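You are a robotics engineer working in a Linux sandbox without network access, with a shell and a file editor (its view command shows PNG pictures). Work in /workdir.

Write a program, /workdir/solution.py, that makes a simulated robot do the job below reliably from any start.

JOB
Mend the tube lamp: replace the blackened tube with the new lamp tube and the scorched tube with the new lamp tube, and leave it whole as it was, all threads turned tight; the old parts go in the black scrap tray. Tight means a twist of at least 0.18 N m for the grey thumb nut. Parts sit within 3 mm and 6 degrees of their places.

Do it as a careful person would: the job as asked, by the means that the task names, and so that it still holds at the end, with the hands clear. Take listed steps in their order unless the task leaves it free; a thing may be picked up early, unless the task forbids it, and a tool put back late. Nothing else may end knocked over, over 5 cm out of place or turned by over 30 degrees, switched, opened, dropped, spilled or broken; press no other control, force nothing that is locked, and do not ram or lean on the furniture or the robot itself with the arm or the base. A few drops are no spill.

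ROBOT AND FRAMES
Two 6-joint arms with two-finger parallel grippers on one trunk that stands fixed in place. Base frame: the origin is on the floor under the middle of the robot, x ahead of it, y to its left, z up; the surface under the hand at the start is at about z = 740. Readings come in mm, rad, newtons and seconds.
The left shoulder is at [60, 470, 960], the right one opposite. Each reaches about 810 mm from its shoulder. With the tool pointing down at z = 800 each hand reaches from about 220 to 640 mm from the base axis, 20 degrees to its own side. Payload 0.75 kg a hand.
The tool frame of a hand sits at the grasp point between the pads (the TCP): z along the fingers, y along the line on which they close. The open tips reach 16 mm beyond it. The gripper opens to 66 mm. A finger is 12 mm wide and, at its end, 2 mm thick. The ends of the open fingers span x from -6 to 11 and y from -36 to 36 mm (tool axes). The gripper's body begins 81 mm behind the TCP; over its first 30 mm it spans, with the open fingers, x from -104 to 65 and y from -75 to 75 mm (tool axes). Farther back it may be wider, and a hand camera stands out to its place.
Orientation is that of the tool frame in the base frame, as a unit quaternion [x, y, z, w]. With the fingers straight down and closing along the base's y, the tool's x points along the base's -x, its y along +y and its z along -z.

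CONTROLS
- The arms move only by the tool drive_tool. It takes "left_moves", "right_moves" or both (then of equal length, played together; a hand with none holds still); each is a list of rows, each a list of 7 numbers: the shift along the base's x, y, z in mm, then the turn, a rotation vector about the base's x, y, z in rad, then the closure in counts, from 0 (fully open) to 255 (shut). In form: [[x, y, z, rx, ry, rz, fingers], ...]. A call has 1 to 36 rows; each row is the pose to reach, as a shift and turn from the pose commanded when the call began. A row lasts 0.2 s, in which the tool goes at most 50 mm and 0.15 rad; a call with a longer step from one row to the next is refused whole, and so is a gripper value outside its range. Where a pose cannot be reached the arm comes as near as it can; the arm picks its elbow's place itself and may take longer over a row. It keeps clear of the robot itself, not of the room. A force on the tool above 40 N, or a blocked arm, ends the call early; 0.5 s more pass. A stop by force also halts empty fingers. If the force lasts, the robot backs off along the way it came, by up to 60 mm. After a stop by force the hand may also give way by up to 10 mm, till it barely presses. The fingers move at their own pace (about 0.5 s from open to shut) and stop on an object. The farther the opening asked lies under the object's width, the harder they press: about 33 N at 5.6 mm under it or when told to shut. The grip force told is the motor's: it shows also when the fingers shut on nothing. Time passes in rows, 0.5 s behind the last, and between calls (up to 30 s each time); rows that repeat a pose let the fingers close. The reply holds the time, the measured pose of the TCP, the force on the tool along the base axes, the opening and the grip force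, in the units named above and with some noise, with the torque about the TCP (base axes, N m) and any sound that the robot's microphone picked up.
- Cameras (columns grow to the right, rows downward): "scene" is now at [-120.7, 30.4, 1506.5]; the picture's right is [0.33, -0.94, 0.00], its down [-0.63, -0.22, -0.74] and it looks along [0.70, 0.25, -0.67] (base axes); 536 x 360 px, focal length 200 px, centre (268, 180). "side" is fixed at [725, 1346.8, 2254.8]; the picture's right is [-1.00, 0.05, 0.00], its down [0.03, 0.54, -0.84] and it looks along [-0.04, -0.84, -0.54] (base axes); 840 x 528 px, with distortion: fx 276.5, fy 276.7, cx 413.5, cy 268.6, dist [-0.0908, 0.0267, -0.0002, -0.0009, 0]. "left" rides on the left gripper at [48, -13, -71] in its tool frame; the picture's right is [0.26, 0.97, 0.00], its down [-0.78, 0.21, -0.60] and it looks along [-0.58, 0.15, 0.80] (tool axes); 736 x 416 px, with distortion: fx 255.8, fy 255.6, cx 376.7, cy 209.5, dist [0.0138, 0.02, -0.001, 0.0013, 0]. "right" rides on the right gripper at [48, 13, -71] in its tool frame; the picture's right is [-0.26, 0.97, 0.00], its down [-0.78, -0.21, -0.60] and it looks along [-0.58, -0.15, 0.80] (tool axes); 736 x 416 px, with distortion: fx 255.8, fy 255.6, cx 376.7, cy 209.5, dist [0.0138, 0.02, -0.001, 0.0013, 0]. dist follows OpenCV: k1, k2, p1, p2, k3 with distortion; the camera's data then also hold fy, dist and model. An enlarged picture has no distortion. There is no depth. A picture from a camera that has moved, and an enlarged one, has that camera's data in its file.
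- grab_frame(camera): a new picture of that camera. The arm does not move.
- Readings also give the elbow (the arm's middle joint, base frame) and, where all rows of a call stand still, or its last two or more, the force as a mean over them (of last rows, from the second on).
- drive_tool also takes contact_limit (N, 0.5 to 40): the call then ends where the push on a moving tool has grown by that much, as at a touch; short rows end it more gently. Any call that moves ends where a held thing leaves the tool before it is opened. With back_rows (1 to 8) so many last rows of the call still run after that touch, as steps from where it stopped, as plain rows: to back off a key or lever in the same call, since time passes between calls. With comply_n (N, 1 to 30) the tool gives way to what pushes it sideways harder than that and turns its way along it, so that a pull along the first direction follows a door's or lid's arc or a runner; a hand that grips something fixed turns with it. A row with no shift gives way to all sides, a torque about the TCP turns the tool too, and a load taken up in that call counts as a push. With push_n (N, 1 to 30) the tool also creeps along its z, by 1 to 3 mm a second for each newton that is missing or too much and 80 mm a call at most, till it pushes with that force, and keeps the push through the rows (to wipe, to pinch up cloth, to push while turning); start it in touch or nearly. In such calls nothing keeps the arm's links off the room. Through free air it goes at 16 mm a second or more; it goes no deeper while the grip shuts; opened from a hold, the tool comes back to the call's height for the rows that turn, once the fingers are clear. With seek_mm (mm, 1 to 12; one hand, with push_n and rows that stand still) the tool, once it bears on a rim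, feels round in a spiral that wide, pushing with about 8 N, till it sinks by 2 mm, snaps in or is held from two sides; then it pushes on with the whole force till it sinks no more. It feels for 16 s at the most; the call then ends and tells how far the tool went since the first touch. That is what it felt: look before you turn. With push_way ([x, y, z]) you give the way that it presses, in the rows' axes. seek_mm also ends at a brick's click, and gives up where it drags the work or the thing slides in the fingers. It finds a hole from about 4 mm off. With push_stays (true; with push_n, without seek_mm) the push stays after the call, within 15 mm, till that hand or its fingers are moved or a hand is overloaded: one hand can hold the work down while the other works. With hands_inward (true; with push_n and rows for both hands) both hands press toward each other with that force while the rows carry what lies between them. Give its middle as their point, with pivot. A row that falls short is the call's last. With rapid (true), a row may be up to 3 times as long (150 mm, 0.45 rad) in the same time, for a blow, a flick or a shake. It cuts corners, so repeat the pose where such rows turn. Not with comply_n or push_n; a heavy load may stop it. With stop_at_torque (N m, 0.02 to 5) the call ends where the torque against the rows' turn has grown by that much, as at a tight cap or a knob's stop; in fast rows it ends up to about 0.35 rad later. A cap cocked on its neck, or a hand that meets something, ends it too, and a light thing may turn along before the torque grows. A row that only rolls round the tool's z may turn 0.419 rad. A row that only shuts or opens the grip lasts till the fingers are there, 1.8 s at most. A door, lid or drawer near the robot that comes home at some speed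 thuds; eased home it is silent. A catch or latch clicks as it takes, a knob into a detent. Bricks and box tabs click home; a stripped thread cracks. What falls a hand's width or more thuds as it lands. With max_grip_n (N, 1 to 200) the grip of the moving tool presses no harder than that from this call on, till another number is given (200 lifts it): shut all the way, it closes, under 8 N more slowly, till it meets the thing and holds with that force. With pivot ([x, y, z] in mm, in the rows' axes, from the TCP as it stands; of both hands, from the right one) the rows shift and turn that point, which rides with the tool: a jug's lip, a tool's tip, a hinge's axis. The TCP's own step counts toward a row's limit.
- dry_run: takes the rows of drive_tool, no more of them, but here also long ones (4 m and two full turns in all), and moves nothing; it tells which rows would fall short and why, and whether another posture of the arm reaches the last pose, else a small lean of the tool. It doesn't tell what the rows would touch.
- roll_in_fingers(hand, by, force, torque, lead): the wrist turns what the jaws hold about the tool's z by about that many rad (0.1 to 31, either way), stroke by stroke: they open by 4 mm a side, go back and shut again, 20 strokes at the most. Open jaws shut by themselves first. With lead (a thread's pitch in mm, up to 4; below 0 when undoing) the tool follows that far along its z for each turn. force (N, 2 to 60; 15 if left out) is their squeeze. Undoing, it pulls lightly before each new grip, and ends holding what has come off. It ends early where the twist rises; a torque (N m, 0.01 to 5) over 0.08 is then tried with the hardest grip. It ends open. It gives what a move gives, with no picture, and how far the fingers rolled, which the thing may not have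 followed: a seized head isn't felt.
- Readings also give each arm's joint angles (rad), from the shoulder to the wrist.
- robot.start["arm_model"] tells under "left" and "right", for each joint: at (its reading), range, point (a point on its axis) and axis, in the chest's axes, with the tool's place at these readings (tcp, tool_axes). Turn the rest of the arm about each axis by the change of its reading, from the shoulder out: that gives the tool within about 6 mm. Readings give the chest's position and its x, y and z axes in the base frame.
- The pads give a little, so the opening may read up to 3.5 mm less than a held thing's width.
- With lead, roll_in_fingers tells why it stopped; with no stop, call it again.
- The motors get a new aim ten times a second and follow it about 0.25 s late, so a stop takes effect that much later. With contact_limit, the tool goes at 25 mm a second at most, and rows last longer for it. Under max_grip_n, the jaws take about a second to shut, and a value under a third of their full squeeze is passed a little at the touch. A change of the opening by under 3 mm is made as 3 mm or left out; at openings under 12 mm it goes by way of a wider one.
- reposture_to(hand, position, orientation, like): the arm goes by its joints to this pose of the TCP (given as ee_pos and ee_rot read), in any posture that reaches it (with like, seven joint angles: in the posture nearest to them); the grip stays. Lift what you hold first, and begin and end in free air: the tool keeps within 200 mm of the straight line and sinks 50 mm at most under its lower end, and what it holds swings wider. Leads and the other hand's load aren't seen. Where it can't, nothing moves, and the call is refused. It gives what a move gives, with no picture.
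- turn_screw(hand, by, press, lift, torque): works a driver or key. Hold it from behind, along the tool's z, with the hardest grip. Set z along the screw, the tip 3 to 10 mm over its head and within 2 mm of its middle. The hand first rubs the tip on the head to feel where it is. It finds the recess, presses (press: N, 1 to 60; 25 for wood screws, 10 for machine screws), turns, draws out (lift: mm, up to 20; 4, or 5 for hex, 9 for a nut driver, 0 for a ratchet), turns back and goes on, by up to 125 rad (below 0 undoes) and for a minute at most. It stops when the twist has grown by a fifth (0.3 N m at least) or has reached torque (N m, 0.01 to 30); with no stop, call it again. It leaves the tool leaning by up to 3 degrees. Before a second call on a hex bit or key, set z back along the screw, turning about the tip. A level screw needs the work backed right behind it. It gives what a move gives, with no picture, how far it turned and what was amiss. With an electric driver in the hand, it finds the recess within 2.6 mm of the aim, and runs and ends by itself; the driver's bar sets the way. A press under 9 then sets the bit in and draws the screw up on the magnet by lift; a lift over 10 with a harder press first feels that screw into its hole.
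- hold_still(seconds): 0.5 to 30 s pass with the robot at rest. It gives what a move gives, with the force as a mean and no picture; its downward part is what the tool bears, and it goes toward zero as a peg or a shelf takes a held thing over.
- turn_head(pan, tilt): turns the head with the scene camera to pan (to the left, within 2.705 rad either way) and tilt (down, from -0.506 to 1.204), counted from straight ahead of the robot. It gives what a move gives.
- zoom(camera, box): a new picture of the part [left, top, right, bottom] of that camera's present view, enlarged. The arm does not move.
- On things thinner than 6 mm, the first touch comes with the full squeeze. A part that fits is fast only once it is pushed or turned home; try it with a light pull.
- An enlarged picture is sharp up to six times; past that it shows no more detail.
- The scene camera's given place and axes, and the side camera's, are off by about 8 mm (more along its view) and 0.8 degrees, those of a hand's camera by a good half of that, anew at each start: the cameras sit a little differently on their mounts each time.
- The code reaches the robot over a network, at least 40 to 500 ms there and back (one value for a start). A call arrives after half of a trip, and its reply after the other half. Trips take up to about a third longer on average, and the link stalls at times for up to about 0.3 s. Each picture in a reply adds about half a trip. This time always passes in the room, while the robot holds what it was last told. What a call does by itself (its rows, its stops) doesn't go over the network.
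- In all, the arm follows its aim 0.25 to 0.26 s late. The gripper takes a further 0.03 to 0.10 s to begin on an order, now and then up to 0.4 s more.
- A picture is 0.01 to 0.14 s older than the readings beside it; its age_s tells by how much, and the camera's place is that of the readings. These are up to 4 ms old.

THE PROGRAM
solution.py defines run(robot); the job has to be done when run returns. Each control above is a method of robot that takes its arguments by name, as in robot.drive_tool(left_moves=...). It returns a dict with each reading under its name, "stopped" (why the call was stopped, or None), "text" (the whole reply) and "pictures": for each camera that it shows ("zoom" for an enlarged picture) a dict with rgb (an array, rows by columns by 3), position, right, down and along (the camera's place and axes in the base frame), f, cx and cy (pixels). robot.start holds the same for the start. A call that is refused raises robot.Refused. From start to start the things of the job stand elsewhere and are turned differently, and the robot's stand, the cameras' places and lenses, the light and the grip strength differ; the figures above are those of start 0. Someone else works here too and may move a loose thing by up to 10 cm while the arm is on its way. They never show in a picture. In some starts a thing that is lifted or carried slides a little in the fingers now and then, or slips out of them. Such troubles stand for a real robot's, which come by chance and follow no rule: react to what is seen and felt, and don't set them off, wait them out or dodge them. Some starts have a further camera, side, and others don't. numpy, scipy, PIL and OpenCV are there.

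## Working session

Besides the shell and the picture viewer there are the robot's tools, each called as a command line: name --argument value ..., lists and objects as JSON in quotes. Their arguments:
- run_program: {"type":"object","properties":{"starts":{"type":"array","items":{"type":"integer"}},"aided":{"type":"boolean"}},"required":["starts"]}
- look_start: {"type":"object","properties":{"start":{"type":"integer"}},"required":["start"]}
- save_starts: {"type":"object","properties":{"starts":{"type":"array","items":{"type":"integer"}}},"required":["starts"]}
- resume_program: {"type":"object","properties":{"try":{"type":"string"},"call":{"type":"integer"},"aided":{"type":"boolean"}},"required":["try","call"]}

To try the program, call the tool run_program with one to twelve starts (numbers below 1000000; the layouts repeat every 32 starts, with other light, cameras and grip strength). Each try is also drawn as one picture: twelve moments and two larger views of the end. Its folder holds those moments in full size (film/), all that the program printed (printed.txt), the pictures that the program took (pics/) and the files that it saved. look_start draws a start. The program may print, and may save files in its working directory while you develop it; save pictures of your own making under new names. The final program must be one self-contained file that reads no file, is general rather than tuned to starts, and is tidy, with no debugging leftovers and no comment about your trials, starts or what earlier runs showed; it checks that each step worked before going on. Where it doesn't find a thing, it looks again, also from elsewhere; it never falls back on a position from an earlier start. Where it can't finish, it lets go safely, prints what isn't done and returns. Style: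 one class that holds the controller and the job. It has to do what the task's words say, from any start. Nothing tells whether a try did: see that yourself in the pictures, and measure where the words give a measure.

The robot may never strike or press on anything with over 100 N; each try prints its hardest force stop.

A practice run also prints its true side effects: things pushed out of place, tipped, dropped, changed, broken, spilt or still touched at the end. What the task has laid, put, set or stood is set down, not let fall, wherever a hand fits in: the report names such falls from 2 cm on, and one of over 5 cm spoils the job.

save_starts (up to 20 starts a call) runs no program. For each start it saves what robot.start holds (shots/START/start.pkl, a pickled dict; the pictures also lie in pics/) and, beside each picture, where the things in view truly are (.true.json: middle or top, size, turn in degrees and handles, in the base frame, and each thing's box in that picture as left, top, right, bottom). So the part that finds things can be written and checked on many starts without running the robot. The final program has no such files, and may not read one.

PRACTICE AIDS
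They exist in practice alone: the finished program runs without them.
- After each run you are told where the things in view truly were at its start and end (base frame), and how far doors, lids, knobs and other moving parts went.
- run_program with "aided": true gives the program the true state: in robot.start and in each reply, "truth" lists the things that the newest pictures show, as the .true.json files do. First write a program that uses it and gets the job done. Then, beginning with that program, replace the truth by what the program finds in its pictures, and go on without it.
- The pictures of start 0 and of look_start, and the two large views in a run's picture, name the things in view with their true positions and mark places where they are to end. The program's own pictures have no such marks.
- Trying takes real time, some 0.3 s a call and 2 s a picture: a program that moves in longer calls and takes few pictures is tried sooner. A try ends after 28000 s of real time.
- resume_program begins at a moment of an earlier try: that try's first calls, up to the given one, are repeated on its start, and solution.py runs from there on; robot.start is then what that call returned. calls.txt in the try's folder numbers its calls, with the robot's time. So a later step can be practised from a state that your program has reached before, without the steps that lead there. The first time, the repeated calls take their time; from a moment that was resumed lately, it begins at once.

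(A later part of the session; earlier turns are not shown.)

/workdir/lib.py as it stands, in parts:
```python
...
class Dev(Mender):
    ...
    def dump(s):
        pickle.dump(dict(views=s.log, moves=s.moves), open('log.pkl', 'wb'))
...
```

View /workdir/runs/061_start317/film.png

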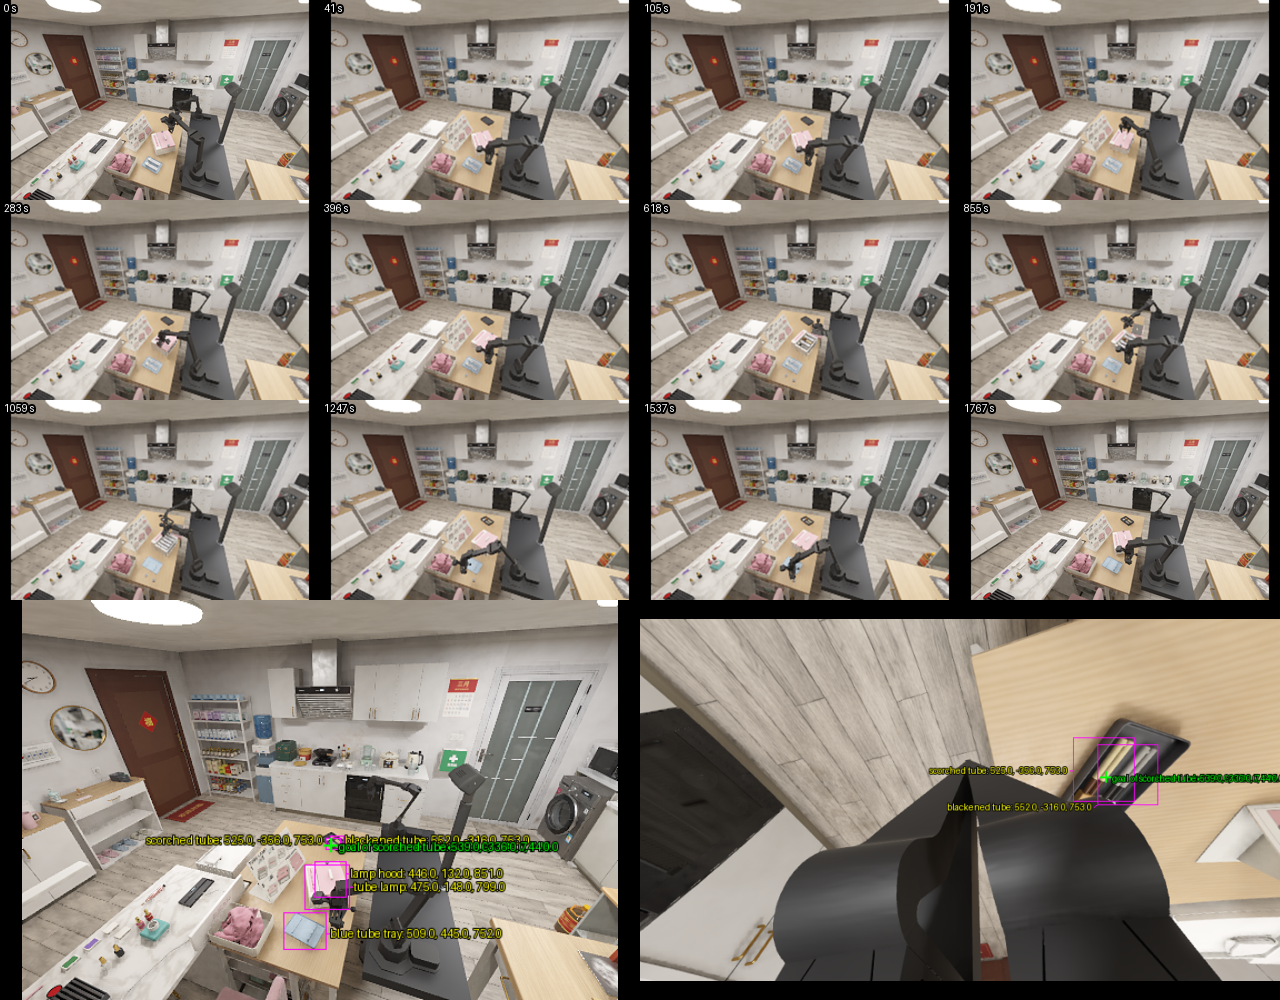

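```bash
cd /workdir && ls runs/061_start317/pics | sed -n '1,8p;100,102p'; cat > t97.py <<'E'
import glob,os,cv2,numpy as np,sys,pickle
rows={'a':[],'b':[],'c':[]}; F={}
for d in sorted(glob.glob(f'runs/{sys.argv[1]}_start*')):
    C=[l.split() for l in open(d+'/calls.txt') if l[0].isdigit()]
    t=np.array([float(c[1]) for c in C]); k=[c[3] for c in C]; dt=np.diff(t,prepend=0)
    grabs=[i for i in range(len(k)) if k[i]=='grab_frame']
    pics=sorted(f for f in glob.glob(d+'/pics/*') if not f.endswith('json') and not os.path.basename(f).startswith('000'))
    c=[i for i in grabs if i>9 and all(x=='drive_tool' for x in k[i-9:i]) and dt[i-8:i].max()<3.2]
    print(d,len(grabs),len(pics),c)
    j=grabs.index(c[0]); F[d]=(pics,j)
    for key,f in (('b',pics[j+1]),('c',pics[-1])):
        im=cv2.resize(cv2.imread(f),(480,272),interpolation=cv2.INTER_AREA); cv2.putText(im,d[-3:],(5,20),0,.7,(0,0,255),2); rows[key].append(im)
pickle.dump(F,open('pics.pkl','wb'))
for key in 'bc':
    r=rows[key]; cv2.imwrite(f'v/{key}.png',np.vstack([np.hstack(r[i:i+3]) for i in range(0,12,3)]))
E
python3 t97.py 061
```

```text
000_left.json
000_left.png
000_right.json
000_right.png
000_scene.json
000_scene.png
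005_left.json
005_left.png
170_left.png
176_left.json
176_left.png
runs/061_start301 231 231 [566]
runs/061_start302 221 221 [555, 820]
runs/061_start303 214 214 [528]
runs/061_start304 226 226 [85, 535, 860]
runs/061_start307 225 225 [520, 823]
runs/061_start308 225 225 [546]
runs/061_start310 255 255 [589]
runs/061_start313 214 214 [536]
runs/061_start314 221 221 [542]
runs/061_start315 228 228 [535, 825]
runs/061_start317 233 233 [126, 568, 727]
runs/061_start318 211 211 [519]
```

```bash
cd /workdir && sed -i 's/j=grabs.index(c\[0\])/j=grabs.index([i for i in c if i>400][0])/' t97.py && python3 t97.py 061 >/dev/null
```

```text
(no output)
```

View /workdir/v/b.png

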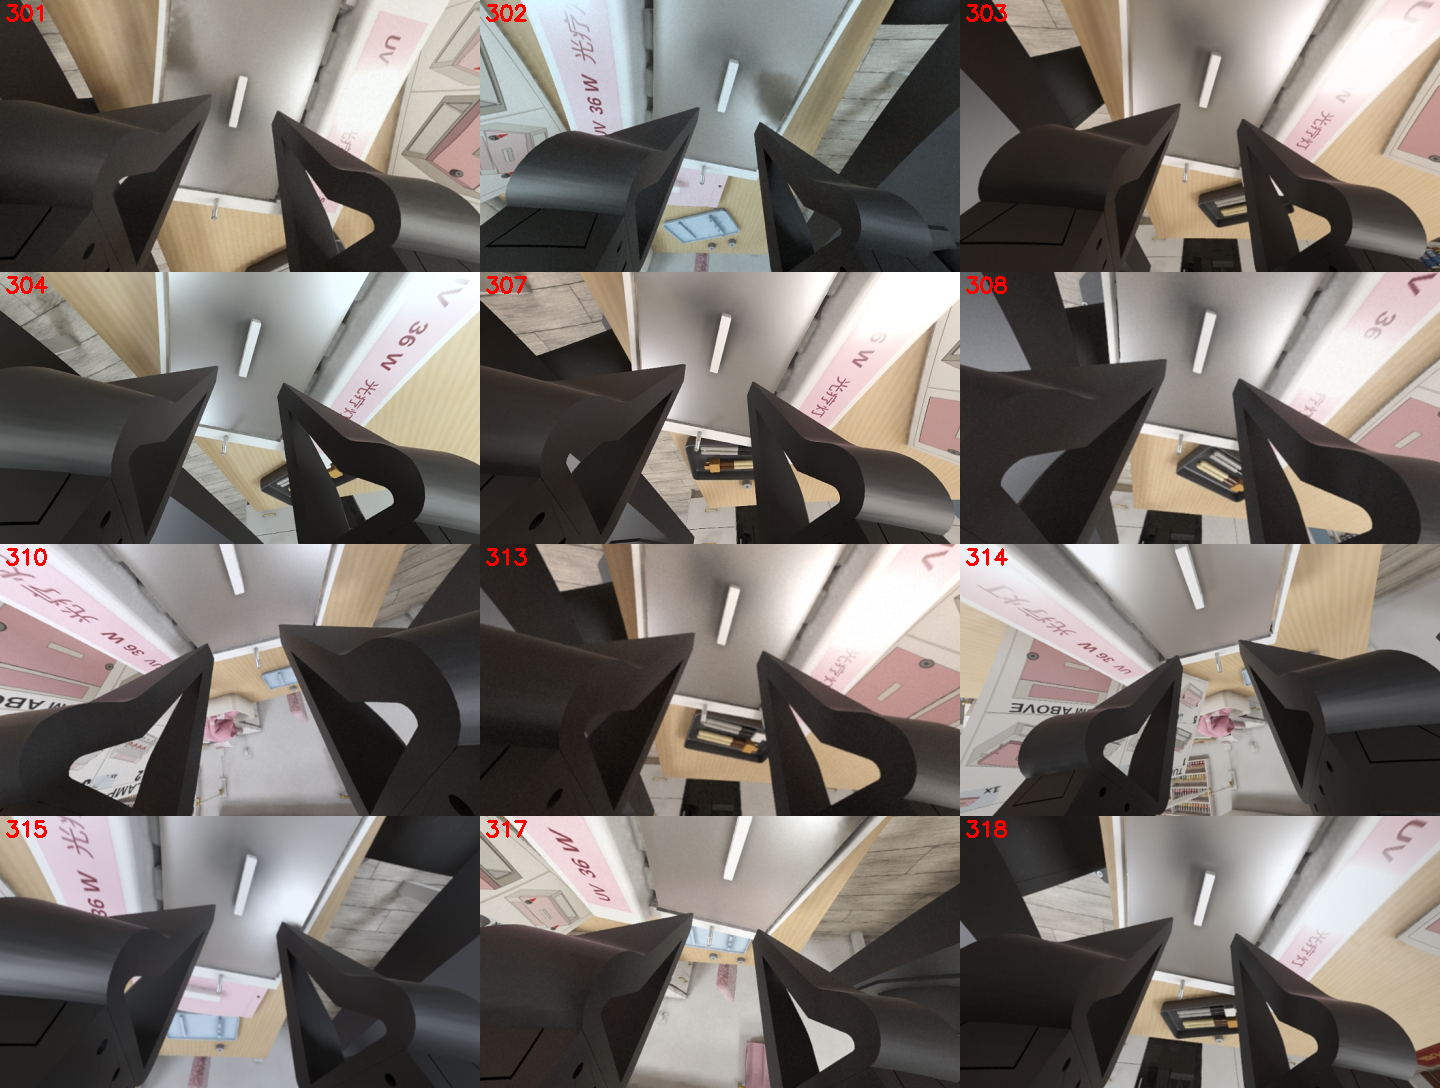

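View /workdir/v/c.png

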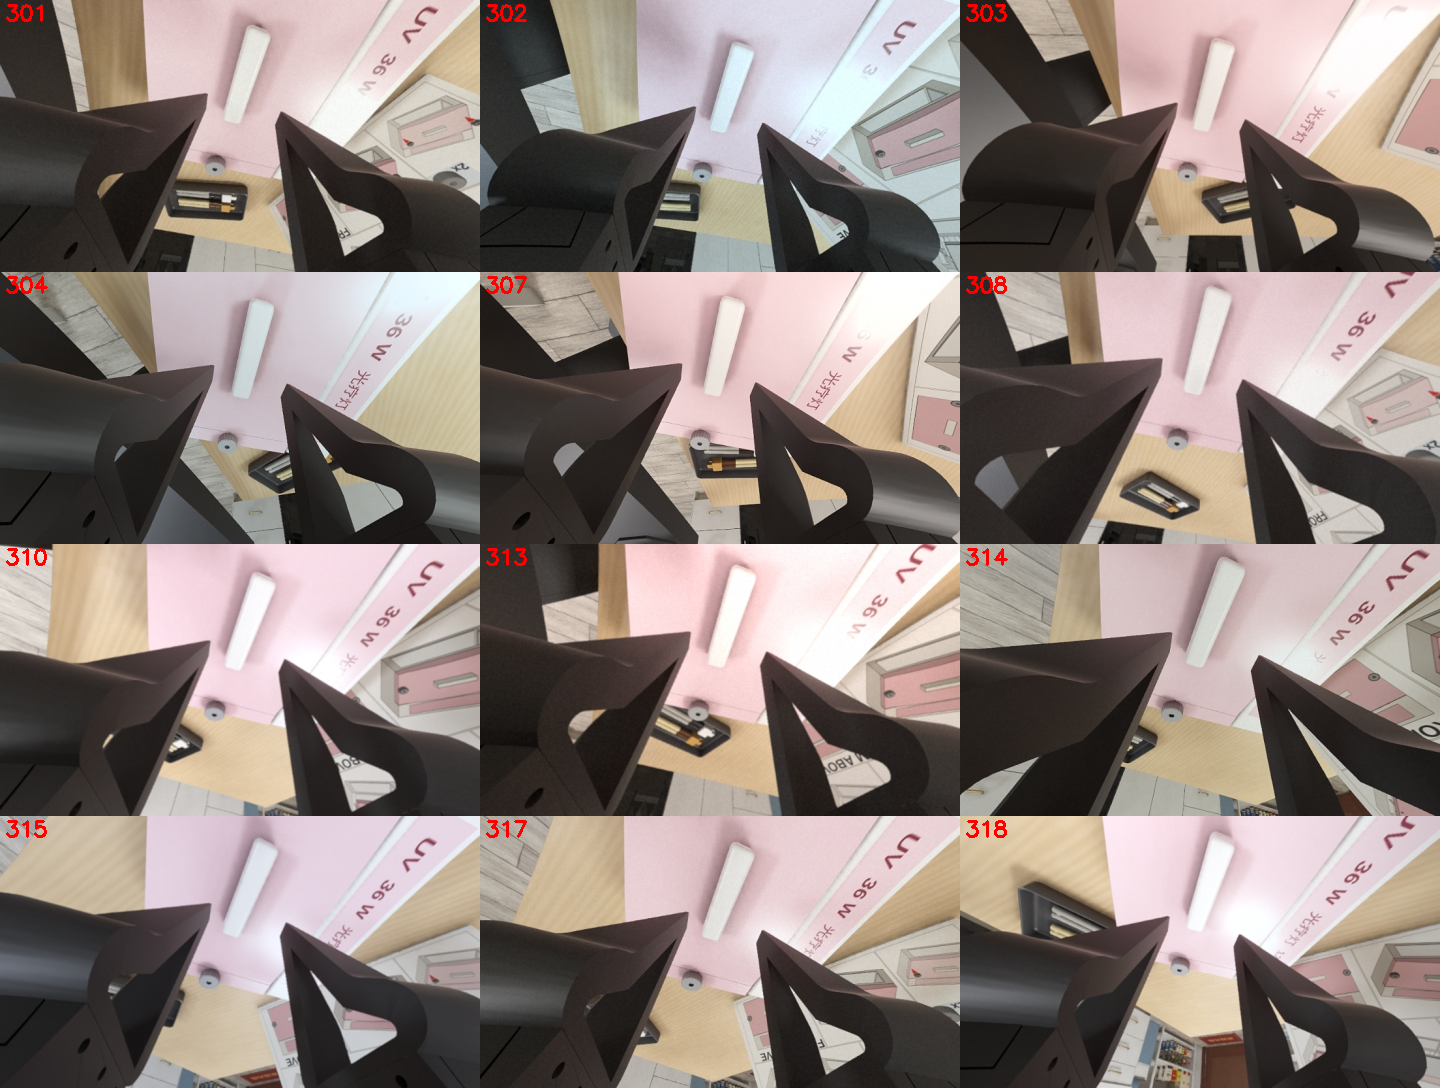

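```bash
cd /workdir && cmp solution.py final_v1.py && echo same && wc -l solution.py && cat mk.sh final.sh && ls dev
```

```text
same
2247 solution.py
#!/bin/bash
# usage: mk.sh dev/xN.py [state.pkl] -> solution.py with dev tail
cat src/[a-y]_*.py dev/devlib.py > lib.py; cp lib.py solution.py
if [ -n "$2" ]; then python3 -c "
import base64,zlib,sys; print('STATE=%r'%base64.b64encode(zlib.compress(open('$2','rb').read())))" >> solution.py; fi
cat $1 >> solution.py; python3 -m py_compile solution.py
#!/bin/bash
# final build -> $1 (default solution.py)
out=${1:-solution.py}
{ cat src/[a-y]_*.py | grep -v '#D$'; printf '\n\ndef run(robot):\n    Mender(robot).mend()\n'; } > $out
python3 -m py_compile $out && python3 chk.py $out; wc -l $out; awk 'length>120' $out | wc -l
all.py
devlib.py
e1.py
e2.py
e3.py
e4.py
e5.py
e6.py
e7.py
kin_part.py
lib0.py
x1.py
x10.py
x2.py
x3.py
x4.py
x5.py
x50.py
x51.py
x6.py
x60.py
x61.py
x7.py
x70.py
x71.py
x72.py
x73.py
x74.py
x75.py
x76.py
x77.py
x8.py
x80.py
x81.py
x9.py
```

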